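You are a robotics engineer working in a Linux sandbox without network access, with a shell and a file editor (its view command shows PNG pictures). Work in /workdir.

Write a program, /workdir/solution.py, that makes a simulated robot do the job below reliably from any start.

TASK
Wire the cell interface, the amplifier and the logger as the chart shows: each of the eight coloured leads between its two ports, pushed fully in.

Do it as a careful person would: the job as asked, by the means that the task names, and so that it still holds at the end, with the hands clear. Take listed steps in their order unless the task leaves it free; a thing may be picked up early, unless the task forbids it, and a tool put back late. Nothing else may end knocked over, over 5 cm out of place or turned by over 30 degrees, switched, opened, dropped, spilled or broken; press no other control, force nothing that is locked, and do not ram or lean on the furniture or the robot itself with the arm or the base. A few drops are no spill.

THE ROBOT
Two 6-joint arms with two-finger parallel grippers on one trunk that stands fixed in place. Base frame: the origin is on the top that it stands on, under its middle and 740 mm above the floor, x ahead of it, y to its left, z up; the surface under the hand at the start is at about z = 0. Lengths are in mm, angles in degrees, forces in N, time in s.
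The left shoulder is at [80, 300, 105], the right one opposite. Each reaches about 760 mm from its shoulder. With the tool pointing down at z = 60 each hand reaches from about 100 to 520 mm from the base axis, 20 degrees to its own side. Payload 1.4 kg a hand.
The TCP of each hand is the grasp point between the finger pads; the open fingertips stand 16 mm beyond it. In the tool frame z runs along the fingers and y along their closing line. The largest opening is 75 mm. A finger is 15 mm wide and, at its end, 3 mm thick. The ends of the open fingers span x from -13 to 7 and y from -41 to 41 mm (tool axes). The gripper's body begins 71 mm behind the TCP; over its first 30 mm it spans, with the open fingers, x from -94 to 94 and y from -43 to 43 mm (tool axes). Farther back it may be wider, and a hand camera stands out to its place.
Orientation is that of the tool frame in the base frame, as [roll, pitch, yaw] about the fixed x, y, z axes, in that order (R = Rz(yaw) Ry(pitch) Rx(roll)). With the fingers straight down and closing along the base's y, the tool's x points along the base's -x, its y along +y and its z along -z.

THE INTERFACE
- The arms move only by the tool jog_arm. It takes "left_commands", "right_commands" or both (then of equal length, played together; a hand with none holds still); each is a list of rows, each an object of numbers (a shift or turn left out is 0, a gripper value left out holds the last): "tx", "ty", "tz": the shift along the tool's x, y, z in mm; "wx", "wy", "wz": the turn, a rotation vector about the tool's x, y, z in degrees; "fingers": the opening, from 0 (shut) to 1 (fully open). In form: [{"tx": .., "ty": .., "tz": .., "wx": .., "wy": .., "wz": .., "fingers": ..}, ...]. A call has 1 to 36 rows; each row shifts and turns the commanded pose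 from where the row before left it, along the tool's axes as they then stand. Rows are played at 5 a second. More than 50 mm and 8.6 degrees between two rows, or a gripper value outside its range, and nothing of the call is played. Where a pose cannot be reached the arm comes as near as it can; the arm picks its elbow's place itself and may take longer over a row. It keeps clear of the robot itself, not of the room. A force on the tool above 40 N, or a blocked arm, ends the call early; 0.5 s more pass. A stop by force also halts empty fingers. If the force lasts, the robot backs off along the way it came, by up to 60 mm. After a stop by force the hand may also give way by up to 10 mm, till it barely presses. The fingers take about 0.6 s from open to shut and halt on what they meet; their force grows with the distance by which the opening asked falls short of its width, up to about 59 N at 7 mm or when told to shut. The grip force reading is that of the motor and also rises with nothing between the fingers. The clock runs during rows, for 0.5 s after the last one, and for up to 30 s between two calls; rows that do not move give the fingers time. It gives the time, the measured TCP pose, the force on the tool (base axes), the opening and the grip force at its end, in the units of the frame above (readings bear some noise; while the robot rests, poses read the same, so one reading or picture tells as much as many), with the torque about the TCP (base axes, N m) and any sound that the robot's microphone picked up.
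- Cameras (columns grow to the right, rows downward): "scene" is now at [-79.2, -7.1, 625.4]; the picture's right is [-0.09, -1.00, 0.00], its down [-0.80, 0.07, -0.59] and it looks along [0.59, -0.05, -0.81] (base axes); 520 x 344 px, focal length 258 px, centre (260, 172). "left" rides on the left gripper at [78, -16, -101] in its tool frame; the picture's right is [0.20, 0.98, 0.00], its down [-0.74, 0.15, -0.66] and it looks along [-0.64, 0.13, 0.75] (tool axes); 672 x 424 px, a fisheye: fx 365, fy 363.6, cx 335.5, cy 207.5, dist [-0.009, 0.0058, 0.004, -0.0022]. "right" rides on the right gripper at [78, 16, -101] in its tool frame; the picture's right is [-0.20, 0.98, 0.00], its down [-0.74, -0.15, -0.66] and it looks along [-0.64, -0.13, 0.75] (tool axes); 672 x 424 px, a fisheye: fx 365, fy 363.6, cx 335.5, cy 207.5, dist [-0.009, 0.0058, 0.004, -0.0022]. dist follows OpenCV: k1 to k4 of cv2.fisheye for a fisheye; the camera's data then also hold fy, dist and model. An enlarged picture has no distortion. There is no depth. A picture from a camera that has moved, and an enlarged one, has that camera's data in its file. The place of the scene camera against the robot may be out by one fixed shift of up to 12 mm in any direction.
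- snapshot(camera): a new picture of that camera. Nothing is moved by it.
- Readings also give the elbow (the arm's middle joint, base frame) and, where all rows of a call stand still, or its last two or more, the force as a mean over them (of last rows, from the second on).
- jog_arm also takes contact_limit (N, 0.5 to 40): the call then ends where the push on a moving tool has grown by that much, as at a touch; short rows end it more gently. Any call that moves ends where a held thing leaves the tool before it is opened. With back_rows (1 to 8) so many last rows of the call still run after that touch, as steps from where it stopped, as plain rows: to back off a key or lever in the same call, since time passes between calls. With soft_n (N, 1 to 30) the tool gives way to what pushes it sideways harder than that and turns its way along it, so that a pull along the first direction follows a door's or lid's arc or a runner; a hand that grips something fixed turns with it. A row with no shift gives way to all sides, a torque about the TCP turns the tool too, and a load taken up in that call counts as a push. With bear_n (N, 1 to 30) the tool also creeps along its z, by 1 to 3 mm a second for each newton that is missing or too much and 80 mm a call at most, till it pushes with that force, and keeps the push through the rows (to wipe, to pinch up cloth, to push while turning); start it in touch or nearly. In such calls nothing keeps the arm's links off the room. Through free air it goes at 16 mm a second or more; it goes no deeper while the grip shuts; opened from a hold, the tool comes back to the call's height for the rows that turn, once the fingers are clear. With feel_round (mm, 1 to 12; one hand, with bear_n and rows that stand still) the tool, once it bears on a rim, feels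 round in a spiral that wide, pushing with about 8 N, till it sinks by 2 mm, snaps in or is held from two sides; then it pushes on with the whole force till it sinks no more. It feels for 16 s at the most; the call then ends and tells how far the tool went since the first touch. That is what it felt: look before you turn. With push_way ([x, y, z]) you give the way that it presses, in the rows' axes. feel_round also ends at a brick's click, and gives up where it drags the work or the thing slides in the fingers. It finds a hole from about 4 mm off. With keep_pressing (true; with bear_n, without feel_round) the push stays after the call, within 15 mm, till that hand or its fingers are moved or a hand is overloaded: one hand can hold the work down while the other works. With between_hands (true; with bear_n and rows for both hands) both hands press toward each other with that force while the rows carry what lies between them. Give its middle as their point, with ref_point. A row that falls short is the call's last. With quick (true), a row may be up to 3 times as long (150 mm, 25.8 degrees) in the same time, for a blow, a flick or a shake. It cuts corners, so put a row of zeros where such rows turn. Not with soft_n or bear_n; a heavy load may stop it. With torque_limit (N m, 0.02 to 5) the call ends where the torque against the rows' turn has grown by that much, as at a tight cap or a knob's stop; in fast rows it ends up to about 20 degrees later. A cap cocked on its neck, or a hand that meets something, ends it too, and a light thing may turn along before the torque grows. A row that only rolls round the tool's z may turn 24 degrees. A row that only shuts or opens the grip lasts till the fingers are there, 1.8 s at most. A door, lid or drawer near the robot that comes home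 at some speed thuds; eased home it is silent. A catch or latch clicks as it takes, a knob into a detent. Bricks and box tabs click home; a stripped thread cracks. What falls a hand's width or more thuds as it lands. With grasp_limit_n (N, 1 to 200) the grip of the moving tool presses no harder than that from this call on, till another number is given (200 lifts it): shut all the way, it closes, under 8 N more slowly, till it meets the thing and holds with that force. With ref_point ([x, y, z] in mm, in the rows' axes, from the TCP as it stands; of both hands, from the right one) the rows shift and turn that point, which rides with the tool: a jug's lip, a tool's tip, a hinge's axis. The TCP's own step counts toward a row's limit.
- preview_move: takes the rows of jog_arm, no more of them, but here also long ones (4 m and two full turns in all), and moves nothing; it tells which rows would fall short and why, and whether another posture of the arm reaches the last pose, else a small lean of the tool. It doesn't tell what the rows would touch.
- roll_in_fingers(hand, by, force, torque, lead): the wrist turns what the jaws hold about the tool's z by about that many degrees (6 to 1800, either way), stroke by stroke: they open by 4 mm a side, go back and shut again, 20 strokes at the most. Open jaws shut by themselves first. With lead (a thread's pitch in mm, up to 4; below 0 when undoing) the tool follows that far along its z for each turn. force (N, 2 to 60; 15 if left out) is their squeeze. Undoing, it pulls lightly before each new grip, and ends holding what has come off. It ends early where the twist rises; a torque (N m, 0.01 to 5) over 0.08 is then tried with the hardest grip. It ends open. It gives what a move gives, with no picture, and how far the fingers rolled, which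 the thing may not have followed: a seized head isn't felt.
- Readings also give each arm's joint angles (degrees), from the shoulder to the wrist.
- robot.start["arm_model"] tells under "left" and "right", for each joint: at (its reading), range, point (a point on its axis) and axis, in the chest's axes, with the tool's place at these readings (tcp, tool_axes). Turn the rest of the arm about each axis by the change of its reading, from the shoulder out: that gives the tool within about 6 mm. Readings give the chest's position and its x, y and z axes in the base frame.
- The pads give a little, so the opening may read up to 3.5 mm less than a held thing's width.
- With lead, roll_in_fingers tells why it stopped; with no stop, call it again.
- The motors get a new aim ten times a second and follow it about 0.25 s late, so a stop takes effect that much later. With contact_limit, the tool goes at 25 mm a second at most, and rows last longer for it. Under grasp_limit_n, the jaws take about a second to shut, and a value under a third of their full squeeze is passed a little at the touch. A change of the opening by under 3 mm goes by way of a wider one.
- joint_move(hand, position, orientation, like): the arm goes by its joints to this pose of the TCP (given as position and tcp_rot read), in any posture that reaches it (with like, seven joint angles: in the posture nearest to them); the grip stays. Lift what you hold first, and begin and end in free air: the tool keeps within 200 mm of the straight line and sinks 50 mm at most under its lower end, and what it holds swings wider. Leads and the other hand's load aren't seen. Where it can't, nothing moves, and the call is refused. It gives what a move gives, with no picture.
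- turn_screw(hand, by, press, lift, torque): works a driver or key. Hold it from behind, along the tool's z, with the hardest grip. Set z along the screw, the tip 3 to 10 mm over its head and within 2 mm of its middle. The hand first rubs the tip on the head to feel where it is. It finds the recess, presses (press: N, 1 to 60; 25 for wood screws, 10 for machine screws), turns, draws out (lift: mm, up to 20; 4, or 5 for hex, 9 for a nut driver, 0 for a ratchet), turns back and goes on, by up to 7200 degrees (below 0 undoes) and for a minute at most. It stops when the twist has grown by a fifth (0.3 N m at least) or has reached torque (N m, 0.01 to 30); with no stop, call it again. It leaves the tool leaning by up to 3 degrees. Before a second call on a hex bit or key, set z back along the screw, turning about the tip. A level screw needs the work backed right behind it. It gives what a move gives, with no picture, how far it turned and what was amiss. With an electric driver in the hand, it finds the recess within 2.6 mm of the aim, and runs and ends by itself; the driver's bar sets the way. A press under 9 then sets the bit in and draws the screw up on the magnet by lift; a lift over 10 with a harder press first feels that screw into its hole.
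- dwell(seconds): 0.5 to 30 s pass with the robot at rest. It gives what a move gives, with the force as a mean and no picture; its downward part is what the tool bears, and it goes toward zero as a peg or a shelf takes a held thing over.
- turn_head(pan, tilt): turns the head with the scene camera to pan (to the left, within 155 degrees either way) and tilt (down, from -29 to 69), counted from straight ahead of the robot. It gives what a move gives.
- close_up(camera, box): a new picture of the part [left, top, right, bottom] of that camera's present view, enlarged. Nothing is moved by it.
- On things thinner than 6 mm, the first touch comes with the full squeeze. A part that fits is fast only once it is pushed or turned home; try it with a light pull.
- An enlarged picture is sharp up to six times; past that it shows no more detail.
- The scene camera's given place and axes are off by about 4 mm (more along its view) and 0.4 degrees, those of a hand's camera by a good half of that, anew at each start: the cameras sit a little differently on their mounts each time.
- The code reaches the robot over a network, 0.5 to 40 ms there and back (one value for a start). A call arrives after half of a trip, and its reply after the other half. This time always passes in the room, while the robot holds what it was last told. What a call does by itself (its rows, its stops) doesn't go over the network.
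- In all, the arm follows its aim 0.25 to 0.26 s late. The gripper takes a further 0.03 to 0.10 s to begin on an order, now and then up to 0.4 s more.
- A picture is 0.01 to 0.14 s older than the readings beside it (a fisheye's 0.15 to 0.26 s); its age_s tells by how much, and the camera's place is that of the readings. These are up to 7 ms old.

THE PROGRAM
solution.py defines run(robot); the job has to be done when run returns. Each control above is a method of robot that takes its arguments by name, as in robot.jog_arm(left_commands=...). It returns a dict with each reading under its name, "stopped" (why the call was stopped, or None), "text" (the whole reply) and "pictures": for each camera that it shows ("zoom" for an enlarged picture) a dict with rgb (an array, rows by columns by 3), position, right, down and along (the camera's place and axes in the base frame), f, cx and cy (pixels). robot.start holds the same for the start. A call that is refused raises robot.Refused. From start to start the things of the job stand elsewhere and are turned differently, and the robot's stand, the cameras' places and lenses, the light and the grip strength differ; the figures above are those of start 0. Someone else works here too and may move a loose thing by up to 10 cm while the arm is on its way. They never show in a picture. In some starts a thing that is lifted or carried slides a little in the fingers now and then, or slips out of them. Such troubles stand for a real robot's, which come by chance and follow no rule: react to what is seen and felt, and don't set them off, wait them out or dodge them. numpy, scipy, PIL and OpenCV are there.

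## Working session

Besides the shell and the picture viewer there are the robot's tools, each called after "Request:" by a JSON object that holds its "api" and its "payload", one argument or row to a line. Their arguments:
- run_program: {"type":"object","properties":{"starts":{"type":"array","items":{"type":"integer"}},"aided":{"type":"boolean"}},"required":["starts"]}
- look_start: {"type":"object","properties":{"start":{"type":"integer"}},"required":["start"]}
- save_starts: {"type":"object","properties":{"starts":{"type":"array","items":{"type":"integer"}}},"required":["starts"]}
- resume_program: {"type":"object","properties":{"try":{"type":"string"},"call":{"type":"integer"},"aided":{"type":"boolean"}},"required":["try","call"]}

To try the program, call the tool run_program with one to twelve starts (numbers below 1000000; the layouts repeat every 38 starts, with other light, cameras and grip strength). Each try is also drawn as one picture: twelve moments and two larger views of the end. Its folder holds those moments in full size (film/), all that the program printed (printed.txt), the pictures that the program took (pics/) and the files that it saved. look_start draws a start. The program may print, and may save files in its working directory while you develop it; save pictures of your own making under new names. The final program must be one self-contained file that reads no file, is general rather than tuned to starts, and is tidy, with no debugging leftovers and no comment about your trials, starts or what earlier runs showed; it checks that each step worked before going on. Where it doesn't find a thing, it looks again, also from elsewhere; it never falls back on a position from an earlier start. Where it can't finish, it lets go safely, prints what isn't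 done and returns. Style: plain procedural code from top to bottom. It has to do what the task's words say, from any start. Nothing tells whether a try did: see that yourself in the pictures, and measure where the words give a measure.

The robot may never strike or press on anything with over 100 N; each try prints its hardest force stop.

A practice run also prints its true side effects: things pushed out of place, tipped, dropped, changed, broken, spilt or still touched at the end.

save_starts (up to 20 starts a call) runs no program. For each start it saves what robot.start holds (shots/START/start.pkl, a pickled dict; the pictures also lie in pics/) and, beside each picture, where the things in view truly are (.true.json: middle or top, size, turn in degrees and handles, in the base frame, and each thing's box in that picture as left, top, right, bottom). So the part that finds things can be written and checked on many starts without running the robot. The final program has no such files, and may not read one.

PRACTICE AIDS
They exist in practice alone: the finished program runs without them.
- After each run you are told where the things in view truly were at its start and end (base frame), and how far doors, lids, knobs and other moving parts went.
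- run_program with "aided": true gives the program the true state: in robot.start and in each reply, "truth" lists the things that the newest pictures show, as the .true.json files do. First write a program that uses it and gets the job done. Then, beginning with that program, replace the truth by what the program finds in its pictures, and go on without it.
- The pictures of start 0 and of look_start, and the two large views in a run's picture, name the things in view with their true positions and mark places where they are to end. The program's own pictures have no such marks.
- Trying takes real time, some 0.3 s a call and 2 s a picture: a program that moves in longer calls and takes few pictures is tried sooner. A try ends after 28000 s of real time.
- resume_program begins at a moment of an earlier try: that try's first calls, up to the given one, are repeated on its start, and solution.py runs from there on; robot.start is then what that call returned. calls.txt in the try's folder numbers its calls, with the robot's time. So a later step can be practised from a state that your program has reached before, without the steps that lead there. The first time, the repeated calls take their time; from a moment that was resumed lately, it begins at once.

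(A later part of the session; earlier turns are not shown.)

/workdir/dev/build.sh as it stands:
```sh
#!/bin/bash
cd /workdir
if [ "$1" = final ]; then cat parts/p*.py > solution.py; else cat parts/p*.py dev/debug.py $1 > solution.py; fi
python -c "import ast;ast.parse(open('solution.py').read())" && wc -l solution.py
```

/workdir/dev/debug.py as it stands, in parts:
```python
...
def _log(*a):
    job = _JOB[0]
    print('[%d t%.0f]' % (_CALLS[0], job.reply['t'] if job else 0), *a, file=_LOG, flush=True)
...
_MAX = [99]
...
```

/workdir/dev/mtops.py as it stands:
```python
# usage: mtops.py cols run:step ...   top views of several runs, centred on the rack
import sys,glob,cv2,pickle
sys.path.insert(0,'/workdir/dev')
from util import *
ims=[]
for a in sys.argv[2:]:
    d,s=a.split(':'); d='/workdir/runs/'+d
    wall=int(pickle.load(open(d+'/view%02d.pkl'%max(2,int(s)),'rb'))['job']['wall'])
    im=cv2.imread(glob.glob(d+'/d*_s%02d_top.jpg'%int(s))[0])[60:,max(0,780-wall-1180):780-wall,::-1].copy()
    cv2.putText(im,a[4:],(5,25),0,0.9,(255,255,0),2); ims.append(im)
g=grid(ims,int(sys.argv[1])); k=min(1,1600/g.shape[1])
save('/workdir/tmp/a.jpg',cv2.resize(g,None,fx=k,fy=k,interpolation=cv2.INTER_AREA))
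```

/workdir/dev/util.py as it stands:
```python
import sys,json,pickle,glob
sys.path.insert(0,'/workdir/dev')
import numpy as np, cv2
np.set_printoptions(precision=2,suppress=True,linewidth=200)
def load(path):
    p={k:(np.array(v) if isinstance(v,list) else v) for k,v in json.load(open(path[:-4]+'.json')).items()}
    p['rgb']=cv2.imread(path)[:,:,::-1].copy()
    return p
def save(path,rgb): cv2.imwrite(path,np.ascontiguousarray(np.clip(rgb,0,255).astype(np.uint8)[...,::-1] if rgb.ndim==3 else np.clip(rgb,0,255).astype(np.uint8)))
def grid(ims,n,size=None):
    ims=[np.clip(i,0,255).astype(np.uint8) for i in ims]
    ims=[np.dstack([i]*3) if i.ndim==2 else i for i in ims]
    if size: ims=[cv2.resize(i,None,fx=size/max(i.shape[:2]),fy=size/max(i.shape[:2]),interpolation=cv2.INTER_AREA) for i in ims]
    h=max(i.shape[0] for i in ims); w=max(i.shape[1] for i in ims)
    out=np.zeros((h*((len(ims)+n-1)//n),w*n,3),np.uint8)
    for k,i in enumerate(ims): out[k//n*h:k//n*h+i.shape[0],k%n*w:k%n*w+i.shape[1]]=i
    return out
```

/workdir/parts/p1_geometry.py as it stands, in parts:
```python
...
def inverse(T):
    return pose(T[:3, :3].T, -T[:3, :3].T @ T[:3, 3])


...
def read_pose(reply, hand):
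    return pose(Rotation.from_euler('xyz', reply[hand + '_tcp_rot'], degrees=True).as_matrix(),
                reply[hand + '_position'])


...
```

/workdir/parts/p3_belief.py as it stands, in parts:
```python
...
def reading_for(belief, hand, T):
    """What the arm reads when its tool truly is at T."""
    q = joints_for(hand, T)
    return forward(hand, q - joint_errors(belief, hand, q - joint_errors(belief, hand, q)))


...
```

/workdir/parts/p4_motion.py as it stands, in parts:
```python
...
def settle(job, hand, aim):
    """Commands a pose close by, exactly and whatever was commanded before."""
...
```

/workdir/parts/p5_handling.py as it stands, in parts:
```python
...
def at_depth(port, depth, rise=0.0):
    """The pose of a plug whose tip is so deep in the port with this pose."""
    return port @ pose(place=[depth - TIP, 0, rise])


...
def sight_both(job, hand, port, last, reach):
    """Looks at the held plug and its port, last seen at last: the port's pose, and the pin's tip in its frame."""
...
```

Request:
{"api": "run_program", "payload": {
  "starts": [0,6,10,12,15,36,3,19]
}}

```text
start 0: the program ran to its end; ended at 843 s after 650 calls; force stops 0; side effects: none; picture: runs/020_start0/film.png
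truly, at the start (base frame, mm): yellow lead middle [206.0, 156.0, 3.0]; yellow plug middle [223.0, 339.0, 7.0], turned -78.0 degrees; yellow plug middle [185.0, -25.0, 7.0], turned -112.0 degrees; purple lead middle [151.0, 73.0, 3.0]; purple plug middle [172.0, 256.0, 7.0], turned 147.0 degrees; purple plug middle [141.0, -110.0, 7.0], turned -177.0 degrees; white lead middle [290.0, 229.0, 3.0]; white plug middle [293.0, 412.0, 7.0], turned -70.0 degrees; white plug middle [286.0, 47.0, 7.0], turned -106.0 degrees; red lead middle [341.0, 196.0, 3.0]; red plug middle [351.0, 378.0, 7.0], turned -76.0 degrees; red plug middle [329.0, 14.0, 7.0], turned -113.0 degrees; green lead middle [174.0, -290.0, 3.0]; green plug middle [184.0, -107.0, 7.0], turned -72.0 degrees; green plug middle [163.0, -471.0, 7.0], turned -109.0 degrees; black lead middle [306.0, -171.0, 6.0]
truly, at the end (base frame, mm): yellow lead middle [136.0, 170.0, 3.0]; yellow plug middle [246.0, 81.0, 7.0], turned 142.0 degrees; yellow plug middle [29.0, 81.0, 7.0], turned 52.0 degrees; purple lead middle [305.0, -24.0, 32.0]; purple plug middle [399.0, -115.0, 42.0], turned -67.0 degrees; purple plug middle [384.0, 75.0, 42.0], turned 156.0 degrees; white lead middle [290.0, 229.0, 3.0]; white plug middle [293.0, 412.0, 7.0], turned -41.0 degrees; white plug middle [285.0, 47.0, 7.0], turned -91.0 degrees; red lead middle [309.0, 102.0, 28.0]; red plug middle [399.0, -19.0, 42.0], turned -65.0 degrees; red plug middle [367.0, 234.0, 42.0], turned -133.0 degrees; green lead middle [303.0, 37.0, 25.0]; green plug middle [399.0, -51.0, 42.0], turned -38.0 degrees; green plug middle [377.0, 139.0, 42.0], turned -114.0 degrees; black lead middle [298.0, -263.0, 23.0]
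red lead: the pin cannot be lined up
yellow lead: the pin cannot be lined up
yellow lead: the hand cannot get there to look
yellow lead: the hand cannot get there to look
yellow lead: the hand cannot get there to look
yellow lead: the hand cannot get there to look
yellow lead: the hand cannot get there to look
yellow lead: the hand cannot get there to look
yellow lead: the hand cannot get there to look
not done, or not seen to be fully in: yellow, white

start 6: the program ran to its end; ended at 869 s after 625 calls; force stops 0; side effects: none; picture: runs/020_start6/film.png
truly, at the start (base frame, mm): yellow lead middle [98.0, 73.0, 3.0]; yellow plug middle [140.0, 251.0, 7.0], turned -90.0 degrees; yellow plug middle [53.0, -104.0, 7.0], turned -125.0 degrees; purple lead middle [216.0, 160.0, 3.0]; purple plug middle [244.0, 340.0, 7.0], turned -85.0 degrees; purple plug middle [187.0, -20.0, 7.0], turned -120.0 degrees; white lead middle [280.0, 128.0, 3.0]; white plug middle [278.0, 310.0, 7.0], turned -68.0 degrees; white plug middle [281.0, -55.0, 7.0], turned -105.0 degrees; red lead middle [370.0, 121.0, 3.0]; red plug middle [375.0, 304.0, 7.0], turned -68.0 degrees; red plug middle [376.0, -61.0, 7.0], turned -112.0 degrees; green lead middle [244.0, -405.0, 4.0]; green plug middle [222.0, -227.0, 7.0], turned -73.0 degrees; green plug middle [249.0, -586.0, 7.0], turned -158.0 degrees; black lead middle [262.0, -315.0, 3.0]
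truly, at the end (base frame, mm): yellow lead middle [315.0, -10.0, 38.0]; yellow plug middle [398.0, -133.0, 42.0], turned 3.0 degrees; yellow plug middle [379.0, 123.0, 42.0], turned -117.0 degrees; purple lead middle [300.0, -73.0, 25.0]; purple plug middle [384.0, 28.0, 42.0], turned -7.0 degrees; purple plug middle [398.0, -165.0, 42.0], turned -144.0 degrees; white lead middle [280.0, 128.0, 3.0]; white plug middle [278.0, 310.0, 7.0], turned -67.0 degrees; white plug middle [281.0, -55.0, 7.0], turned -14.0 degrees; red lead middle [308.0, 56.0, 32.0]; red plug middle [375.0, 187.0, 42.0], turned -12.0 degrees; red plug middle [399.0, -69.0, 42.0], turned -94.0 degrees; green lead middle [299.0, -11.0, 24.0]; green plug middle [381.0, 91.0, 42.0], turned 36.0 degrees; green plug middle [398.0, -101.0, 42.0], turned -166.0 degrees; black lead middle [308.0, -309.0, 20.0]
green lead: the pin cannot be lined up
not done, or not seen to be fully in: white

start 10: the program ran to its end; ended at 976 s after 684 calls; force stops 0; side effects: none; picture: runs/020_start10/film.png
truly, at the start (base frame, mm): yellow lead middle [142.0, 107.0, 3.0]; yellow plug middle [172.0, 287.0, 7.0], turned -85.0 degrees; yellow plug middle [110.0, -73.0, 7.0], turned -121.0 degrees; purple lead middle [207.0, 121.0, 3.0]; purple plug middle [212.0, 304.0, 7.0], turned -78.0 degrees; purple plug middle [200.0, -61.0, 7.0], turned -113.0 degrees; white lead middle [248.0, 80.0, 3.0]; white plug middle [246.0, 262.0, 7.0], turned -68.0 degrees; white plug middle [249.0, -103.0, 7.0], turned -105.0 degrees; red lead middle [314.0, 128.0, 3.0]; red plug middle [342.0, 309.0, 7.0], turned -82.0 degrees; red plug middle [285.0, -52.0, 7.0], turned -119.0 degrees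; green lead middle [157.0, -289.0, 3.0]; green plug middle [161.0, -106.0, 7.0], turned -70.0 degrees; green plug middle [152.0, -471.0, 7.0], turned -107.0 degrees; black lead middle [211.0, -373.0, 3.0]
truly, at the end (base frame, mm): yellow lead middle [274.0, -58.0, 37.0]; yellow plug middle [348.0, -183.0, 42.0], turned 2.0 degrees; yellow plug middle [348.0, 71.0, 42.0], turned -167.0 degrees; purple lead middle [288.0, -135.0, 29.0]; purple plug middle [348.0, -215.0, 42.0], turned -90.0 degrees; purple plug middle [349.0, -25.0, 42.0], turned -97.0 degrees; white lead middle [242.0, -326.0, 20.0]; white plug middle [348.0, -279.0, 42.0], turned 43.0 degrees; white plug middle [335.0, -379.0, 42.0], turned -158.0 degrees; red lead middle [274.0, 4.0, 28.0]; red plug middle [349.0, -119.0, 42.0], turned 83.0 degrees; red plug middle [349.0, 135.0, 42.0], turned 90.0 degrees; green lead middle [267.0, -56.0, 22.0]; green plug middle [349.0, -151.0, 42.0], turned 24.0 degrees; green plug middle [349.0, 39.0, 42.0], turned -97.0 degrees; black lead middle [244.0, -368.0, 28.0]
purple lead: the pin cannot be lined up
all eight leads are fully in

start 12: the program ran to its end; ended at 921 s after 659 calls; force stops 0; side effects: none; picture: runs/020_start12/film.png
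truly, at the start (base frame, mm): yellow lead middle [213.0, 328.0, 6.0]; yellow plug middle [215.0, 508.0, 7.0], turned -24.0 degrees; yellow plug middle [195.0, 152.0, 7.0], turned -106.0 degrees; purple lead middle [243.0, 263.0, 3.0]; purple plug middle [249.0, 447.0, 7.0], turned 39.0 degrees; purple plug middle [221.0, 79.0, 7.0], turned 171.0 degrees; white lead middle [294.0, 293.0, 3.0]; white plug middle [285.0, 476.0, 7.0], turned -66.0 degrees; white plug middle [302.0, 111.0, 7.0], turned -103.0 degrees; red lead middle [221.0, 267.0, 5.0]; red plug middle [263.0, 92.0, 7.0], turned -93.0 degrees; green lead middle [270.0, -269.0, 3.0]; green plug middle [213.0, -96.0, 7.0], turned -51.0 degrees; green plug middle [325.0, -443.0, 7.0], turned -87.0 degrees; black lead middle [173.0, -112.0, 3.0]; black plug middle [190.0, 70.0, 7.0], turned -75.0 degrees
truly, at the end (base frame, mm): yellow lead middle [325.0, 143.0, 35.0]; yellow plug middle [398.0, 17.0, 42.0], turned 91.0 degrees; yellow plug middle [399.0, 271.0, 42.0], turned -112.0 degrees; purple lead middle [311.0, 80.0, 21.0]; purple plug middle [399.0, -15.0, 42.0], turned 80.0 degrees; purple plug middle [399.0, 175.0, 42.0], turned -101.0 degrees; white lead middle [316.0, -152.0, 18.0]; white plug middle [398.0, -79.0, 42.0], turned 63.0 degrees; white plug middle [399.0, -173.0, 42.0], turned 90.0 degrees; red lead middle [323.0, 206.0, 39.0]; red plug middle [399.0, 81.0, 42.0], turned -78.0 degrees; red plug middle [399.0, 335.0, 42.0], turned 105.0 degrees; green lead middle [325.0, 167.0, 25.0]; green plug middle [399.0, 239.0, 42.0], turned -80.0 degrees; black lead middle [298.0, -160.0, 22.0]; black plug middle [399.0, -111.0, 42.0], turned 81.0 degrees
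all eight leads are fully in

start 15: the program ran to its end; ended at 974 s after 678 calls; force stops 0; side effects: none; picture: runs/020_start15/film.png
truly, at the start (base frame, mm): yellow lead middle [118.0, 19.0, 3.0]; yellow plug middle [120.0, 202.0, 7.0], turned -77.0 degrees; yellow plug middle [115.0, -163.0, 7.0], turned -112.0 degrees; purple lead middle [213.0, 102.0, 3.0]; purple plug middle [173.0, 281.0, 7.0], turned -64.0 degrees; purple plug middle [251.0, -76.0, 7.0], turned -99.0 degrees; white lead middle [303.0, 115.0, 3.0]; white plug middle [290.0, 297.0, 7.0], turned -65.0 degrees; white plug middle [314.0, -67.0, 7.0], turned -102.0 degrees; red lead middle [356.0, 97.0, 3.0]; red plug middle [335.0, 278.0, 7.0], turned -67.0 degrees; red plug middle [375.0, -85.0, 7.0], turned -104.0 degrees; green lead middle [288.0, -462.0, 4.0]; green plug middle [245.0, -289.0, 7.0], turned -67.0 degrees; green plug middle [325.0, -639.0, 7.0], turned -127.0 degrees; black lead middle [201.0, -365.0, 3.0]
truly, at the end (base frame, mm): yellow lead middle [313.0, -61.0, 37.0]; yellow plug middle [399.0, -183.0, 42.0], turned 98.0 degrees; yellow plug middle [373.0, 77.0, 42.0], turned -95.0 degrees; purple lead middle [317.0, -141.0, 25.0]; purple plug middle [384.0, -18.0, 42.0], turned 101.0 degrees; purple plug middle [398.0, -215.0, 42.0], turned -101.0 degrees; white lead middle [291.0, -312.0, 22.0]; white plug middle [398.0, -279.0, 42.0], turned -37.0 degrees; white plug middle [384.0, -370.0, 42.0], turned -174.0 degrees; red lead middle [311.0, 5.0, 22.0]; red plug middle [366.0, 141.0, 42.0], turned -46.0 degrees; red plug middle [399.0, -119.0, 42.0], turned 167.0 degrees; green lead middle [307.0, -57.0, 18.0]; green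 plug middle [398.0, -151.0, 42.0], turned 0.0 degrees; green plug middle [377.0, 46.0, 42.0], turned -142.0 degrees; black lead middle [296.0, -342.0, 21.0]
all eight leads are fully in

start 36: the program ran to its end; ended at 1029 s after 744 calls; force stops 0; side effects: none; picture: runs/020_start36/film.png
truly, at the start (base frame, mm): yellow lead middle [140.0, 357.0, 4.0]; yellow plug middle [111.0, 537.0, 7.0], turned -132.0 degrees; yellow plug middle [168.0, 177.0, 7.0], turned -30.0 degrees; purple lead middle [139.0, 333.0, 3.0]; purple plug middle [160.0, 514.0, 7.0], turned -85.0 degrees; purple plug middle [116.0, 152.0, 7.0], turned -115.0 degrees; white lead middle [284.0, 429.0, 3.0]; white plug middle [264.0, 611.0, 7.0], turned -63.0 degrees; white plug middle [303.0, 248.0, 7.0], turned -99.0 degrees; red lead middle [352.0, 417.0, 3.0]; red plug middle [347.0, 599.0, 7.0], turned -72.0 degrees; red plug middle [355.0, 234.0, 7.0], turned -108.0 degrees; green lead middle [227.0, 20.0, 4.0]; green plug middle [228.0, 203.0, 7.0], turned -11.0 degrees; green plug middle [223.0, -161.0, 7.0], turned -135.0 degrees; black lead middle [250.0, -89.0, 3.0]
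truly, at the end (base frame, mm): yellow lead middle [326.0, 248.0, 32.0]; yellow plug middle [399.0, 371.0, 42.0], turned 75.0 degrees; yellow plug middle [398.0, 117.0, 42.0], turned -157.0 degrees; purple lead middle [222.0, 230.0, 15.0]; purple plug middle [399.0, 275.0, 42.0], turned 64.0 degrees; purple plug middle [53.0, 158.0, 7.0], turned 69.0 degrees; white lead middle [308.0, -27.0, 20.0]; white plug middle [399.0, -73.0, 42.0], turned -67.0 degrees; white plug middle [399.0, 21.0, 42.0], turned -110.0 degrees; red lead middle [334.0, 304.0, 22.0]; red plug middle [399.0, 435.0, 42.0], turned 86.0 degrees; red plug middle [399.0, 181.0, 42.0], turned -107.0 degrees; green lead middle [313.0, 241.0, 22.0]; green plug middle [399.0, 149.0, 42.0], turned 66.0 degrees; green plug middle [399.0, 339.0, 42.0], turned -101.0 degrees; black lead middle [297.0, -60.0, 22.0]
purple lead: the left arm cannot get there: it found no way there; nothing moved
purple lead: the left arm cannot get there: it found no way there; nothing moved
purple lead: the left arm cannot get there: it found no way there; nothing moved
purple lead: the left arm cannot get there: it found no way there; nothing moved
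purple lead: the left arm cannot get there: it found no way there; nothing moved
purple lead: the left arm cannot get there: it found no way there; nothing moved
purple lead: the left arm cannot get there: it found no way there; nothing moved
purple lead: the left arm cannot get there: it found no way there; nothing moved
not done, or not seen to be fully in: purple

start 3: the program ran to its end; ended at 849 s after 593 calls; force stops 0; side effects: none; picture: runs/020_start3/film.png
truly, at the start (base frame, mm): yellow lead middle [190.0, 288.0, 3.0]; yellow plug middle [178.0, 471.0, 7.0], turned -72.0 degrees; yellow plug middle [200.0, 106.0, 7.0], turned -108.0 degrees; purple lead middle [261.0, 320.0, 3.0]; purple plug middle [268.0, 503.0, 7.0], turned -78.0 degrees; purple plug middle [252.0, 138.0, 7.0], turned -114.0 degrees; white lead middle [305.0, 310.0, 3.0]; white plug middle [304.0, 493.0, 7.0], turned -69.0 degrees; white plug middle [304.0, 128.0, 7.0], turned -106.0 degrees; red lead middle [373.0, 288.0, 3.0]; red plug middle [403.0, 470.0, 7.0], turned -25.0 degrees; red plug middle [383.0, 105.0, 7.0], turned -124.0 degrees; green lead middle [123.0, -84.0, 3.0]; green plug middle [64.0, 89.0, 7.0], turned -50.0 degrees; green plug middle [181.0, -257.0, 7.0], turned -87.0 degrees; black lead middle [214.0, -172.0, 3.0]
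truly, at the end (base frame, mm): yellow lead middle [313.0, 140.0, 36.0]; yellow plug middle [399.0, 17.0, 42.0], turned -111.0 degrees; yellow plug middle [372.0, 276.0, 42.0], turned -93.0 degrees; purple lead middle [302.0, 75.0, 27.0]; purple plug middle [398.0, -15.0, 42.0], turned 104.0 degrees; purple plug middle [384.0, 181.0, 42.0], turned -175.0 degrees; white lead middle [313.0, 310.0, 3.0]; white plug middle [304.0, 493.0, 7.0], turned -69.0 degrees; white plug middle [304.0, 128.0, 7.0], turned 107.0 degrees; red lead middle [308.0, 213.0, 19.0]; red plug middle [399.0, 81.0, 42.0], turned -86.0 degrees; red plug middle [364.0, 340.0, 42.0], turned 111.0 degrees; green lead middle [206.0, 83.0, 5.0]; green plug middle [200.0, 261.0, 8.0], turned -73.0 degrees; green plug middle [202.0, -95.0, 7.0], turned -98.0 degrees; black lead middle [297.0, -160.0, 22.0]
red lead: something is under the fingers
white lead: there is no room for the hand
white lead: there is no room for the hand
white lead: there is no room for the hand
white lead: there is no room for the hand
white lead: there is no room for the hand
white lead: there is no room for the hand
white lead: there is no room for the hand
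not done, or not seen to be fully in: green, white

start 19: the program ran to its end; ended at 533 s after 375 calls; force stops 0; side effects: none; picture: runs/020_start19/film.png
truly, at the start (base frame, mm): yellow lead middle [147.0, 151.0, 3.0]; yellow plug middle [196.0, 327.0, 7.0], turned -90.0 degrees; yellow plug middle [96.0, -24.0, 7.0], turned -127.0 degrees; purple lead middle [207.0, 211.0, 3.0]; purple plug middle [255.0, 387.0, 7.0], turned -91.0 degrees; purple plug middle [157.0, 35.0, 7.0], turned -127.0 degrees; white lead middle [306.0, 243.0, 3.0]; white plug middle [309.0, 425.0, 7.0], turned -70.0 degrees; white plug middle [302.0, 61.0, 7.0], turned -107.0 degrees; red lead middle [363.0, 91.0, 3.0]; red plug middle [341.0, 272.0, 7.0], turned -66.0 degrees; red plug middle [383.0, -91.0, 7.0], turned -103.0 degrees; green lead middle [148.0, -245.0, 3.0]; green plug middle [155.0, -62.0, 7.0], turned -71.0 degrees; black lead middle [194.0, -211.0, 3.0]; black plug middle [204.0, -29.0, 7.0], turned -72.0 degrees
truly, at the end (base frame, mm): yellow lead middle [147.0, 151.0, 3.0]; yellow plug middle [196.0, 327.0, 7.0], turned -91.0 degrees; yellow plug middle [96.0, -24.0, 7.0], turned -127.0 degrees; purple lead middle [308.0, -20.0, 22.0]; purple plug middle [399.0, 75.0, 42.0], turned 66.0 degrees; purple plug middle [398.0, -115.0, 41.0], turned -168.0 degrees; white lead middle [306.0, 243.0, 3.0]; white plug middle [309.0, 425.0, 7.0], turned -70.0 degrees; white plug middle [302.0, 61.0, 7.0], turned 8.0 degrees; red lead middle [363.0, 91.0, 3.0]; red plug middle [341.0, 272.0, 7.0], turned -66.0 degrees; red plug middle [383.0, -91.0, 7.0], turned -103.0 degrees; green lead middle [148.0, -245.0, 3.0]; green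 plug middle [155.0, -62.0, 7.0], turned -71.0 degrees; green plug middle [140.0, -427.0, 7.0], turned -108.0 degrees; black lead middle [191.0, -212.0, 3.0]
red lead: there is no room for the hand
red lead: there is no room for the hand
red lead: there is no room for the hand
red lead: there is no room for the hand
red lead: there is no room for the hand
black lead: the plug is not where it was
red lead: there is no room for the hand
red lead: there is no room for the hand
not done, or not seen to be fully in: red, yellow, green, white, black
```

```bash
cd /workdir && cat > dev/clog.sh <<'EOF'
#!/bin/bash
for r in "$@"; do echo "## $r"; grep -E -- '-> s|>>>|STOP|HEARD|TEXT|seated \(|BOX|end;' runs/$r/log.txt | sed -e 's/score.*//' -e 's/ boxes.*//' -e 's/    -> / /' -e 's/\.0 / /g' | cut -c1-150 | awk '/seated \(/{printf " =>%s", $NF; next}{printf "\n%s", $0}'; echo; done
EOF
chmod +x dev/clog.sh; dev/clog.sh 020_start0 020_start6 020_start36 | cut -c1-200; python dev/mtops.py 2 020_start0:14 020_start6:18 020_start36:20 020_start3:16 020_start19:9 020_start19:2
```

```text
## 020_start0

[43 t52] s2 red [325.  23.] -93 left grasp 0 42 cost 2350 port (0, 0) land 275 10 -63 cpu 4.9
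[63 t94] >>> red lead: the pin cannot be lined up
[78 t113] s3 black [362.   2.] 72 right grasp 0 42 cost 2431 port (1, 7) land 237 -470 -77 cpu 3.8 =>13.64
[113 t168] s4 black [ 258. -440.] -69 right grasp 0 42 cost 1 port (2, 1)  cpu 2.1 =>13.36
[151 t213] s5 blue [246. -31.] 102 right grasp 0 42 cost 2490 port (1, 5) land 235 -406 -77 cpu 5.7 =>13.44
[187 t269] s6 blue [ 237. -424.] -87 right grasp 0 42 cost 0 port (0, 4)  cpu 3.1 =>12.65
[228 t320] s7 orange [ 314. -422.] -96 right grasp 12 42 cost 2524 port (1, 0) land 231 -179 -84 cpu 3.5 =>13.23
[261 t374] s8 orange [ 249. -188.] -81 left grasp 0 42 cost 1 port (0, 1)  cpu 2.9 =>13.55
[300 t424] s9 yellow [214. 338.] 84 left grasp 0 42 cost 3010 port (0, 2) land 204 367 84 cpu 4.6
[320 t467] >>> yellow lead: the pin cannot be lined up
[335 t483] s10 red [ 240. -152.] -39 left grasp 0 42 cost 3151 port (0, 0) land 198 -31 -77 cpu 6.1 =>13.58
[376 t541] s11 red [211. -20.] -75 left grasp 0 42 cost 1 port (1, 1)  cpu 2.0 =>13.44
[415 t585] s12 green [ 164. -461.] -93 right grasp 0 42 cost 3143 port (0, 3) land 209 -126 -77 cpu 3.8 =>12.73
[456 t642] s13 green [ 213. -115.] -78 left grasp 0 42 cost 1 port (1, 2)  cpu 1.2 =>13.46
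[495 t686] s14 purple [ 138. -102.] -93 left grasp 0 42 cost 3268 port (0, 5) land 193 -108 -91 cpu 3.4 =>12.85
[536 t743] s15 purple [ 153. -138.] -93 left grasp 0 42 cost 0 port (1, 4)  cpu 1.3 =>13.30
[580 t809] BOX MOVED 1 [-1.4  1.   0.  -0.   0.  -0.5]
[580 t809] s16 yellow [26. 87.] -99 left grasp 0 42 cost 3509 port (1, 3) land 191 130 91 cpu 2.0
[580 t809] >>> yellow lead: the hand cannot get there to look
[590 t813] s17 yellow [26. 87.] -99 left grasp 0 42 cost 3636 port (0, 2) land 204 367 84 cpu 3.1
[590 t813] >>> yellow lead: the hand cannot get there to look
[600 t819] s18 yellow [26. 87.] -99 left grasp 0 42 cost 3826 port (1, 3) land 191 130 91 cpu 2.5
[600 t819] >>> yellow lead: the hand cannot get there to look
[610 t824] s19 yellow [26. 87.] -99 left grasp 0 42 cost 3921 port (0, 2) land 204 367 84 cpu 2.2
[610 t824] >>> yellow lead: the hand cannot get there to look
[620 t828] s20 yellow [26. 87.] -99 left grasp 0 42 cost 4294 port (0, 2) land 204 367 84 cpu 2.5
[620 t828] >>> yellow lead: the hand cannot get there to look
[630 t833] s21 yellow [26. 87.] -99 left grasp 0 42 cost 4227 port (0, 2) land 189 393 84 cpu 2.5
[630 t833] >>> yellow lead: the hand cannot get there to look
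[640 t838] s22 yellow [26. 87.] -99 left grasp 0 42 cost 4528 port (0, 2) land 204 367 84 cpu 2.4
[640 t838] >>> yellow lead: the hand cannot get there to look
[650 t843] s23 yellow [26. 87.] -99 left grasp 0 42 cost 4788 port (1, 3) land 191 130 91 cpu 2.7
[650 t843] >>> not done, or not seen to be fully in: yellow, white
[650 t843] end; real 1347 s, cpu 167 s
## 020_start6

[43 t52] s2 blue [ 397. -509.] -84 right grasp 12 42 cost 2115 port (1, 5) land 376 -481 -49 cpu 4.5 =>13.17
[77 t106] s3 blue [ 372. -429.] -54 right grasp 0 42 cost 0 port (0, 4)  cpu 2.8 =>13.52
[112 t153] s4 red [378. 300.] 90 left grasp 0 4 cost 2366 MOVE to [190. 250.] 90 land 190 -77 -90 cpu 4.6
[136 t204] s5 orange [ 312. -503.] -87 right grasp 0 42 cost 2474 port (0, 1) land 186 -97 -84 cpu 4.9 =>13.39
[172 t258] s6 orange [146. -86.] -111 left grasp 0 42 cost 1 port (1, 0)  cpu 3.1 =>13.56
[206 t302] s7 black [ 273. -138.] 84 right grasp 0 42 cost 2589 port (2, 1) land 196 -149 91 cpu 4.9 =>13.40
[241 t359] s8 black [ 177. -142.] 87 right grasp 0 42 cost 1 port (1, 7)  cpu 4.4 =>13.53
[278 t406] s9 green [ 224. -226.] 93 right grasp 0 42 cost 2813 port (0, 3) land 190 -162 -84 cpu 4.8 =>13.47
[317 t465] s10 green [ 203. -162.] -96 left grasp 0 42 cost 1 port (1, 2)  cpu 2.4
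[335 t494] >>> green lead: the pin cannot be lined up
[350 t510] s11 green [ 224. -178.] -84 left grasp 0 42 cost 192 port (1, 2)  cpu 2.4 =>12.71
[396 t568] s12 purple [245. 334.] 78 left grasp 0 42 cost 2912 port (0, 5) land 200 -159 -91 cpu 3.9 =>13.06
[434 t624] s13 purple [ 244. -243.] -84 right grasp 24 42 cost 545 port (1, 4)  cpu 2.2 =>12.76
[474 t671] s14 red [192. 264.] 78 left grasp -24 42 cost 3247 port (0, 0) land 169 18 -98 cpu 2.4 =>13.04
[514 t726] s15 red [166.   5.] -84 left grasp 0 42 cost 1 port (1, 1)  cpu 1.2 =>13.60
[549 t767] s16 yellow [  56. -100.] -102 left grasp -24 42 cost 3557 port (0, 2) land 350 343 49 cpu 2.0 =>13.19
[585 t820] s17 yellow [372. 359.] 45 left grasp 0 42 cost 0 port (1, 3)  cpu 1.4 =>13.05
[625 t869] >>> not done, or not seen to be fully in: white
[625 t869] end; real 1296 s, cpu 145 s
## 020_start36

[43 t52] s2 red [356. 591.] 90 left grasp 0 42 cost 2217 port (0, 0) land 198 596 98 cpu 5.7 =>13.47
[77 t110] s3 red [205. 659.] 84 left grasp 0 42 cost 0 port (1, 1)  cpu 4.2 =>13.38
[121 t171] s4 blue [360.  71.] 87 right grasp 0 42 cost 2268 port (1, 5) land 175 -95 -105 cpu 3.2 =>13.51
[157 t226] s5 blue [ 206. -132.] -75 left grasp 0 42 cost 83 port (0, 4)  cpu 2.7 =>13.51
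[190 t272] s6 orange [ 282. -238.] -93 left grasp 0 42 cost 2520 port (0, 1) land 220 581 91 cpu 3.5 =>12.76
[231 t334] s7 orange [222. 634.] 84 left grasp 0 42 cost 1 port (1, 0)  cpu 3.5 =>13.50
[268 t382] s8 white [278. 606.] 87 left grasp 0 42 cost 2558 port (2, 0) land 191 88 98 cpu 2.8 =>13.37
[303 t436] s9 white [143. 138.] 117 right grasp 0 42 cost 93 port (1, 6)  cpu 2.1 =>13.24
[337 t481] s10 black [270.  84.] 84 right grasp 0 42 cost 2754 port (1, 7) land 263 -224 -77 cpu 3.8 =>13.61
[375 t537] s11 black [ 261. -222.] -54 left grasp 0 42 cost 0 port (2, 1)  cpu 2.1 =>13.24
[414 t584] s12 green [ 218. -160.] -81 left grasp 0 42 cost 2890 port (0, 3) land 348 559 56 cpu 2.3 =>13.50
[448 t640] s13 green [366. 591.] 54 left grasp 0 42 cost 1 port (1, 2)  cpu 1.4 =>13.39
[496 t700] s14 yellow [122. 531.] 99 left grasp 0 42 cost 3254 port (0, 2) land 243 563 84 cpu 1.4 =>13.46
[536 t752] s15 yellow [248. 620.] 87 left grasp 0 42 cost 0 port (1, 3)  cpu 1.9 =>12.90
[576 t811] s16 purple [169. 508.] 81 left grasp 0 42 cost 3258 port (0, 5) land 285 516 70 cpu 1.4 =>13.47
[616 t864] s17 purple [ 62. 158.] -153 left grasp 0 42 cost 1 port (1, 4)  cpu 0.6
[617 t864] TEXT ["left hand out of reach, approached as far as the arm can: row 28 (row 28: the arm would meet the robot's body; short by 3 mm and 1 d
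[619 t873] TEXT ["left hand out of reach, approached as far as the arm can: row 6 (row 6: the arm would meet the robot's body; short by 6 mm and 0 deg
[620 t876] >>> purple lead: the left arm cannot get there: it found no way there; nothing moved
[632 t884] s18 purple [ 62. 159.] -153 left grasp 0 42 cost 185 port (1, 4)  cpu 0.5
[635 t893] TEXT ["left hand out of reach, approached as far as the arm can: row 6 (row 6: the arm would meet the robot's body; short by 7 mm and 0 deg
[636 t897] >>> purple lead: the left arm cannot get there: it found no way there; nothing moved
[648 t906] s19 purple [ 62. 159.] -153 left grasp 0 42 cost 410 port (1, 4)  cpu 0.6
[649 t906] TEXT ["left hand out of reach, approached as far as the arm can: row 28 (row 28: the arm would meet the robot's body; short by 3 mm and 1 d
[651 t914] TEXT ["left hand out of reach, approached as far as the arm can: row 6 (row 6: the arm would meet the robot's body; short by 8 mm and 0 deg
[652 t918] >>> purple lead: the left arm cannot get there: it found no way there; nothing moved
[664 t927] s20 purple [ 62. 159.] -153 left grasp 0 42 cost 471 port (1, 4)  cpu 0.5
[667 t935] TEXT ["left hand out of reach, approached as far as the arm can: row 6 (row 6: the arm would meet the robot's body; short by 8 mm and 0 deg
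[668 t938] >>> purple lead: the left arm cannot get there: it found no way there; nothing moved
[680 t946] s21 purple [ 62. 158.] -153 left grasp 0 42 cost 746 port (1, 4)  cpu 0.7
[683 t956] TEXT ["left hand out of reach, approached as far as the arm can: row 4 (row 4: the arm would meet the robot's body; short by 7 mm and 0 deg
[684 t960] >>> purple lead: the left arm cannot get there: it found no way there; nothing moved
[696 t968] s22 purple [ 62. 158.] -153 left grasp 0 42 cost 905 port (1, 4)  cpu 0.6
[699 t977] TEXT ["left hand out of reach, approached as far as the arm can: row 6 (row 6: the arm would meet the robot's body; short by 11 mm and 0 de
[700 t980] >>> purple lead: the left arm cannot get there: it found no way there; nothing moved
[712 t988] s23 purple [ 62. 158.] -153 left grasp 0 42 cost 1158 port (1, 4)  cpu 0.8
[715 t997] TEXT ["left hand out of reach, approached as far as the arm can: row 4 (row 4: the arm would meet the robot's body; short by 9 mm and 0 deg
[716 t1001] >>> purple lead: the left arm cannot get there: it found no way there; nothing moved
[728 t1009] s24 purple [ 62. 159.] -153 left grasp 0 42 cost 1118 port (1, 4)  cpu 0.4
[731 t1018] TEXT ["left hand out of reach, approached as far as the arm can: row 6 (row 6: the arm would meet the robot's body; short by 9 mm and 0 de
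[732 t1020] >>> purple lead: the left arm cannot get there: it found no way there; nothing moved
[744 t1028] s25 purple [ 62. 159.] -153 left grasp 0 42 cost 1484 MOVE to [284.7 516.5] 70  cpu 0.7
[744 t1028] >>> not done, or not seen to be fully in: purple
[744 t1028] end; real 1466 s, cpu 166 s
```

View /workdir/tmp/a.jpg

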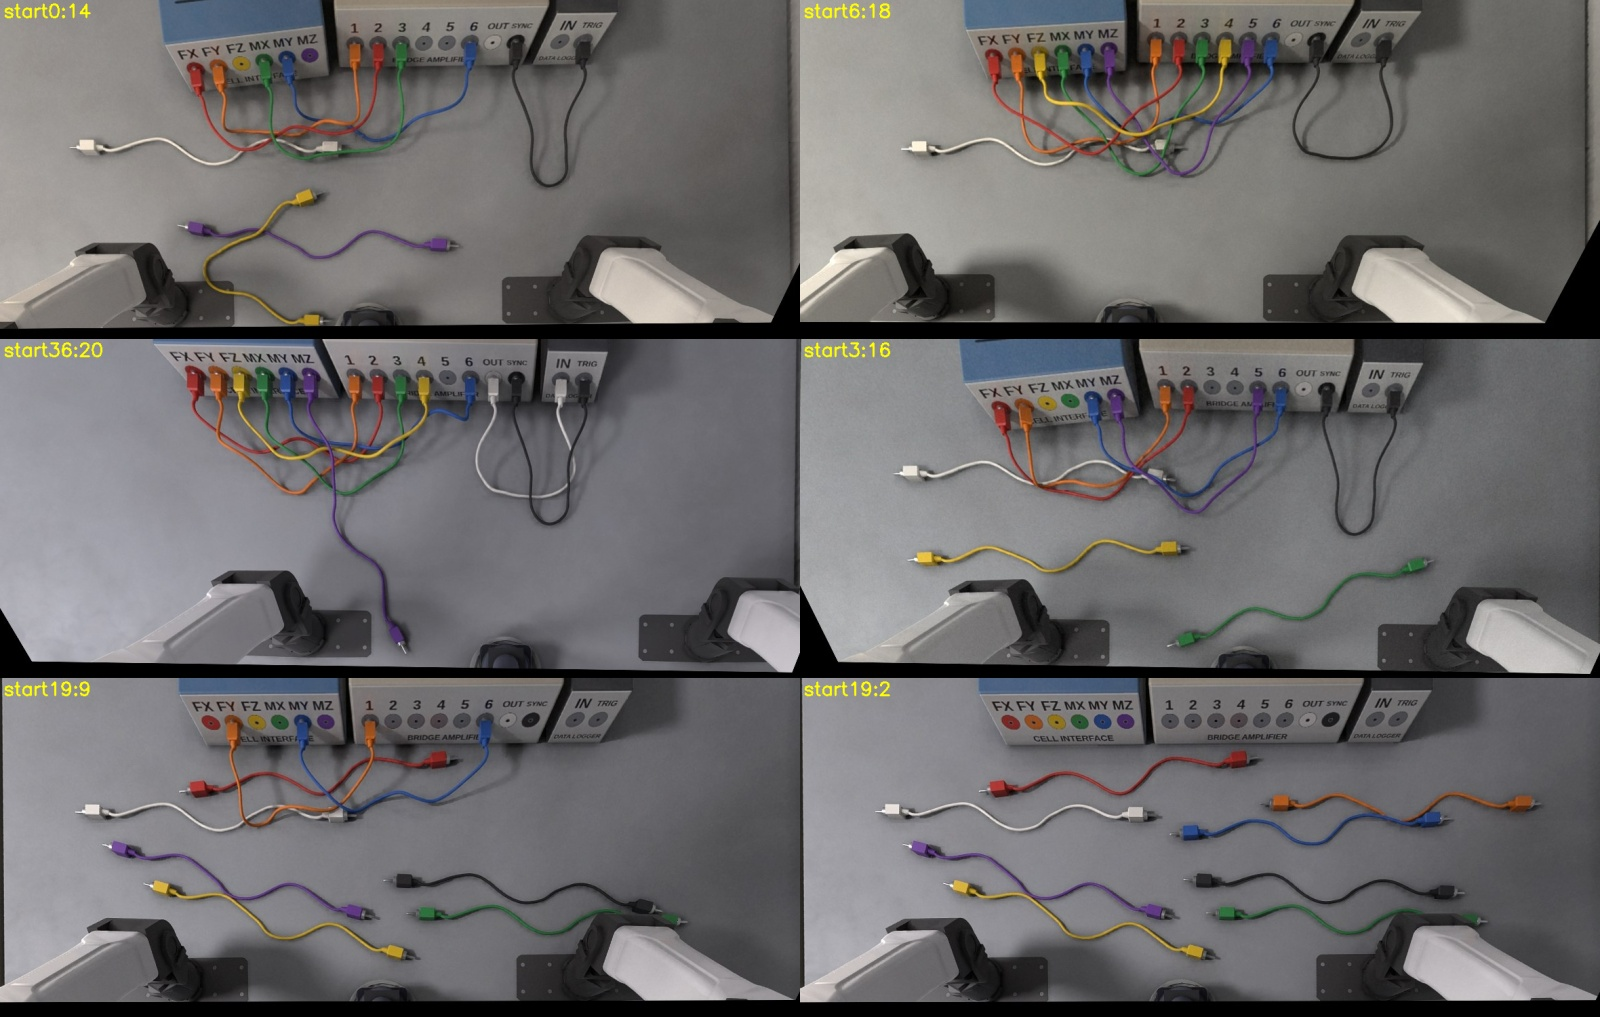

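```bash
cd /workdir && grep -E '== step' runs/020_start6/log.txt | tail -3 | cut -c1-250; grep -E '== step' runs/020_start0/log.txt | sed -n '7,9p' | cut -c1-250; dev/clog.sh 020_start3 020_start19 | cut -c1-150 | grep -v '=>'; grep -A3 -E '> s(4|5|6|7) ' runs/020_start19/log.txt | cut -c1-160 | grep -v '=='|tail -8; grep -B2 'no room' runs/020_start3/log.txt | cut -c1-160 | head -6;  grep -h -B9 'lined up' runs/020_*/log.txt | cut -c1-150
```

```text
[549 t767] == step 16 seated 12 plugs whi(282,306,84|1.75) yel(56,-100,-102|2.21) yel(142,246,75|2.16)
[585 t820] == step 17 seated 13 plugs yel(372,359,45|2.18)
[625 t869] == step 18 seated 14 plugs whi(282,306,84|1.76)
[261 t374] == step 8 seated 5 plugs ora(249,-188,-81|1.89)
[300 t424] == step 9 seated 6 plugs whi(282,58,-84|1.95) whi(284,415,84|1.71) yel(214,338,84|2.17) yel(182,-16,-96|2.11)
[335 t483] == step 10 seated 6 plugs whi(280,58,-90|1.92) whi(284,415,84|1.72) gre(164,-462,-93|2.12) gre(180,-108,87|2.12) red(240,-152,-39|2.23) red(266,40,-3|1.91)
## 020_start3

[121 t169] s4 red [399. 460.] 84 left grasp -24 42 cost 2188 port (0, 0) land 265 47 -63 cpu 4.2
[127 t186] >>> red lead: something is under the fingers
[273 t395] s9 white [302. 490.] 84 left grasp 0 42 cost 2643 port (1, 6) land 161 61 105 cpu 2.3
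[275 t405] >>> white lead: there is no room for the hand
[353 t510] s12 white [302. 490.] 84 left grasp 0 42 cost 2801 port (1, 6) land 159 61 105 cpu 2.1
[355 t519] >>> white lead: there is no room for the hand
[436 t623] s15 white [302. 488.] 84 left grasp 0 42 cost 3025 port (1, 6) land 159 60 105 cpu 1.9
[438 t633] >>> white lead: there is no room for the hand
[518 t740] s18 white [302. 488.] 84 left grasp 0 42 cost 3203 port (1, 6) land 193 165 84 cpu 1.1
[520 t749] >>> white lead: there is no room for the hand
[531 t756] s19 white [302. 488.] 84 left grasp 0 42 cost 3236 port (1, 6) land 193 165 84 cpu 1.1
[533 t764] >>> white lead: there is no room for the hand
[544 t771] s20 white [302. 488.] 84 left grasp 0 42 cost 3655 port (1, 6) land 193 165 84 cpu 2.4
[546 t781] >>> white lead: there is no room for the hand
[557 t788] s21 white [302. 488.] 84 left grasp 0 42 cost 3674 port (1, 6) land 193 165 84 cpu 2.2
[559 t798] >>> white lead: there is no room for the hand
[570 t805] s22 green [56. 83.] 108 left grasp 180 42 cost 3676 MOVE to [190. 250.] 90 land 190 -77 -90 cpu 2.3
[593 t849] s23 green [190. -94.] -96 left grasp 0 42 cost 3078 port (0, 3) land 219 469 77 cpu 1.4
[593 t849] >>> not done, or not seen to be fully in: green, white
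[593 t849] end; real 1206 s, cpu 148 s
## 020_start19

[45 t53] s2 red [336. 272.] 96 left grasp -12 42 cost 2248 port (0, 0) land 229 43 -84 cpu 4.3
[47 t65] >>> red lead: there is no room for the hand
[58 t72] s3 red [336. 272.] 96 left grasp -12 42 cost 2429 port (0, 0) land 229 43 -84 cpu 7.5
[60 t88] >>> red lead: there is no room for the hand
[224 t309] s8 red [335. 272.] 96 left grasp -12 42 cost 2632 port (1, 1) land 208 -197 -91 cpu 3.3
[226 t320] >>> red lead: there is no room for the hand
[237 t328] s9 red [335. 272.] 96 left grasp -12 42 cost 2856 port (1, 1) land 208 -197 -91 cpu 4.5
[239 t340] >>> red lead: there is no room for the hand
[250 t348] s10 red [335. 272.] 96 left grasp -12 42 cost 2923 port (1, 1) land 208 -197 -91 cpu 5.2
[252 t360] >>> red lead: there is no room for the hand
[263 t368] s11 black [196. -76.] 108 right grasp 0 42 cost 2967 port (1, 7) land 339 -432 -56 cpu 4.8
[265 t380] >>> black lead: the plug is not where it was
[349 t492] s14 red [335. 272.] 93 left grasp -12 42 cost 3090 port (0, 0) land 205 421 91 cpu 4.6
[351 t504] >>> red lead: there is no room for the hand
[362 t512] s15 red [335. 272.] 96 left grasp -12 42 cost 3176 port (1, 1) land 208 -197 -91 cpu 5.1
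[364 t525] >>> red lead: there is no room for the hand
[375 t533] s16 black [200. -30.] 87 right grasp 0 42 cost 3214 port (1, 7) land 338 -432 -56 cpu 5.1
[375 t533] >>> not done, or not seen to be fully in: red, yellow, green, white, black
[375 t533] end; real 847 s, cpu 132 s
[152 t214]   lying off [ 2.6 -0.5 -1.8 -0.5 -0.1 -1.3] score 0.74
[156 t220]   shut 12.8 off [-0.5 -0.1 -0.3] z 5.2
[162 t241]   port (1, 5) off [ 0.2 -0.8 -0.4  0.  -0.5 -0. ] share 1.00
--
[187 t261]    -> s7 blue [ 190. -386.] -96 right grasp 0 42 cost 1 port (0, 4)  cpu 3.0
[189 t271]   lying off [ 1.6 -0.  -0.8 -0.5 -0.1  0.7] score 0.71
[193 t277]   shut 12.8 off [0.  0.4 0.5] z 6.2
[198 t289]   port (0, 4) off [-0.3  0.8  1.7  0.2 -0.2  0.2] share 1.00
[275 t405]   lying off [-6.9  2.3  0.3  0.6 -0.4  5.4] score 0.79
[275 t405]   shut 24.6 off [-39.1  -3.5 -28. ] z 7.3
[275 t405] >>> white lead: there is no room for the hand
--
[355 t519]   lying off [-6.3  1.5  0.2  0.3 -0.6  6.7] score 0.77
[355 t519]   shut 24.6 off [-42.6  -2.6 -26.8] z 7.2
[43 t52]    -> s2 red [325.  23.] -93 left grasp 0 42 cost 2350 port (0, 0) land 275 10 -63 cpu 4.9
[45 t64]   lying off [ 0.8  0.9 -0.7  0.4 -0.1  0.3] score 0.70
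[49 t70]   shut 12.5 off [ 0.6 -0.4 -0.6] z 6.3
[55 t89]   port (0, 0) off [-2.1  0.1 -0.6  0.3  0.1  0.1] share 1.00
[55 t89]   tip [-17.5  -0.5  13.4] rot [-0.3 -0.1 -0.3] slip [ 0.5 -0.   0.4 -0.1] sh 0.65 1.00
[57 t91]   tip [-6.9 -1.1  2.3] rot [-0.3 -0.2 -0.1] slip [-0.1  0.   0.  -0.1] sh 0.65 1.00
[59 t92]   tip [-2.4  1.3 -2.8] rot [-0.3  0.2  0. ] slip [-0.  0.  0.  0.] sh 0.67 1.00
[61 t93]   tip [-2.6  1.6 -2. ] rot [0.2 0.1 0.2] slip [ 0.  -0.   0.  -0.1] sh 0.65 1.00
[63 t94]   tip [-2.9  0.7 -2.3] rot [0.4 1.8 0.2] slip [ 0.   0.  -0.3  1.7] sh 0.65 1.00
[63 t94] >>> red lead: the pin cannot be lined up
--
[302 t436]   lying off [-1.4  2.1 -0.6  0.  -0.6  0.7] score 0.78
[306 t442]   shut 12.5 off [-0.8 -0.2 -0. ] z 6.4
[312 t463]   port (0, 2) off [-0.8  0.5  0.1  0.1 -0.1  0.3] share 1.00
[312 t463]   tip [-17.5  -0.9  12.5] rot [-0.6  0.7 -0.3] slip [-0.6 -0.6  0.6  0.5] sh 0.65 1.00
[314 t464]   tip [-9.  -0.5  2.8] rot [-0.1 -0.   0. ] slip [-3.  -0.4  0.7 -0.2] sh 0.56 0.99
[315 t465]   settle <lambda> 0.9 -> 2.0
[316 t465]   tip [-1.1  0.8 -2.3] rot [-0.  -0.1  0.4] slip [ 2.6  0.4 -0.6 -0.1] sh 0.62 1.00
[318 t466]   tip [-3.8  1.8 -3. ] rot [0.6 1.1 0.2] slip [-1.7 -0.3  0.5  1. ] sh 0.59 1.00
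[320 t467]   tip [-2.1  0.9 -2.6] rot [0.3 0.8 0.1] slip [ 2.4  0.4 -0.8  0.3] sh 0.58 1.00
[320 t467] >>> yellow lead: the pin cannot be lined up
--
[400 t578]    -> s12 purple [251. 222.] 60 right grasp 0 42 cost 0 port (1, 4)  cpu 1.8
[402 t588]   lying off [-0.8  1.  -1.4  0.2  0.3  0.9] score 0.72
[406 t594]   shut 12.7 off [-0.2  0.5 -0.5] z 5.6
[410 t604]   port (1, 4) off [ 0.   0.3  0.1 -0.  -0.3 -0. ] share 1.00
[410 t604]   tip [-17.   -2.1  13.2] rot [0.1 0.  0. ] slip [ 2.5 -0.7  0.9 -0.3] sh 0.63 1.00
[412 t605]   tip [-7.   0.2  1.3] rot [-0.1  0.2 -0.1] slip [-0.8  0.2  0.2  0.1] sh 0.69 1.00
[414 t606]   tip [-6.1 -0.1 -2.3] rot [-0.2  2.8 -0.2] slip [-1.1  0.2 -0.1  2.7] sh 0.56 1.00
[416 t607]   tip [-2.2 -1.7 -2.5] rot [-0.1  0.5 -0.5] slip [ 1.8 -0.3 -0.3  0.1] sh 0.65 0.99
[418 t608]   tip [-5.2  0.2  2.2] rot [-0.  -1.9 -0.2] slip [-1.2  0.2  0.7 -2. ] sh 0.63 1.00
[418 t608] >>> purple lead: the pin cannot be lined up
--
[317 t465]    -> s10 green [ 203. -162.] -96 left grasp 0 42 cost 1 port (1, 2)  cpu 2.4
[319 t476]   lying off [ 0.8  0.3  3.1 -0.3  2.2 -1.2] score 0.64
[323 t482]   shut 12.8 off [0.7 0.7 0.8] z 10.1
[327 t489]   port (1, 2) off [-0.4 -0.1  1.2 -0.1 -0.3  0. ] share 1.00
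[327 t489]   tip [-15.    2.2  10.3] rot [ 0.6 -0.5 -0.3] slip [ 1.5  0.8 -0.4 -0.7] sh 0.69 1.00
[329 t491]   tip [-6.2  0.7  1.3] rot [ 0.1  0.5 -0.4] slip [ 0.  -0.  -0.1  0.5] sh 0.66 1.00
[331 t492]   tip [-3.3  0.2 -1.3] rot [0.2 0.7 0.1] slip [ 0.2  0.  -0.1  0.5] sh 0.69 1.00
[333 t493]   tip [-4.1  1.8 -2.5] rot [0.5 0.3 0.2] slip [-0.6 -0.1  0.2 -0.2] sh 0.70 1.00
[335 t494]   tip [-4.3  1.2 -1.9] rot [0.3 0.1 0.1] slip [ 0.2  0.  -0.1 -0.1] sh 0.70 1.00
[335 t494] >>> green lead: the pin cannot be lined up
```

```bash
cd /workdir && cat > tmp/x1.py <<'EOF'
_MAX[0] = 2
def line_up(job, hand, port, seen):
    for k in range(4):
        before = read_pose(job.reply, hand); t = job.reply['t']
        aim = reading_for(job.belief, hand, at_depth(seen, -5) @ inverse(job.grip[hand]))
        settle(job, hand, aim)
        _log('MOVE asked', (aim[:3, 3] - before[:3, 3]), 'left', aim[:3, 3] - read_pose(job.reply, hand)[:3, 3], 'dt %.2f' % (job.reply['t'] - t))
        for j in range(3):
            seen, tip = sight_both(job, hand, port, seen, 5)
            job.reply = job.robot.dwell(seconds=0.5)
            _log('      left', aim[:3, 3] - read_pose(job.reply, hand)[:3, 3])
    return seen
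EOF
dev/build.sh tmp/x1.py
```

```text
1665 solution.py
```

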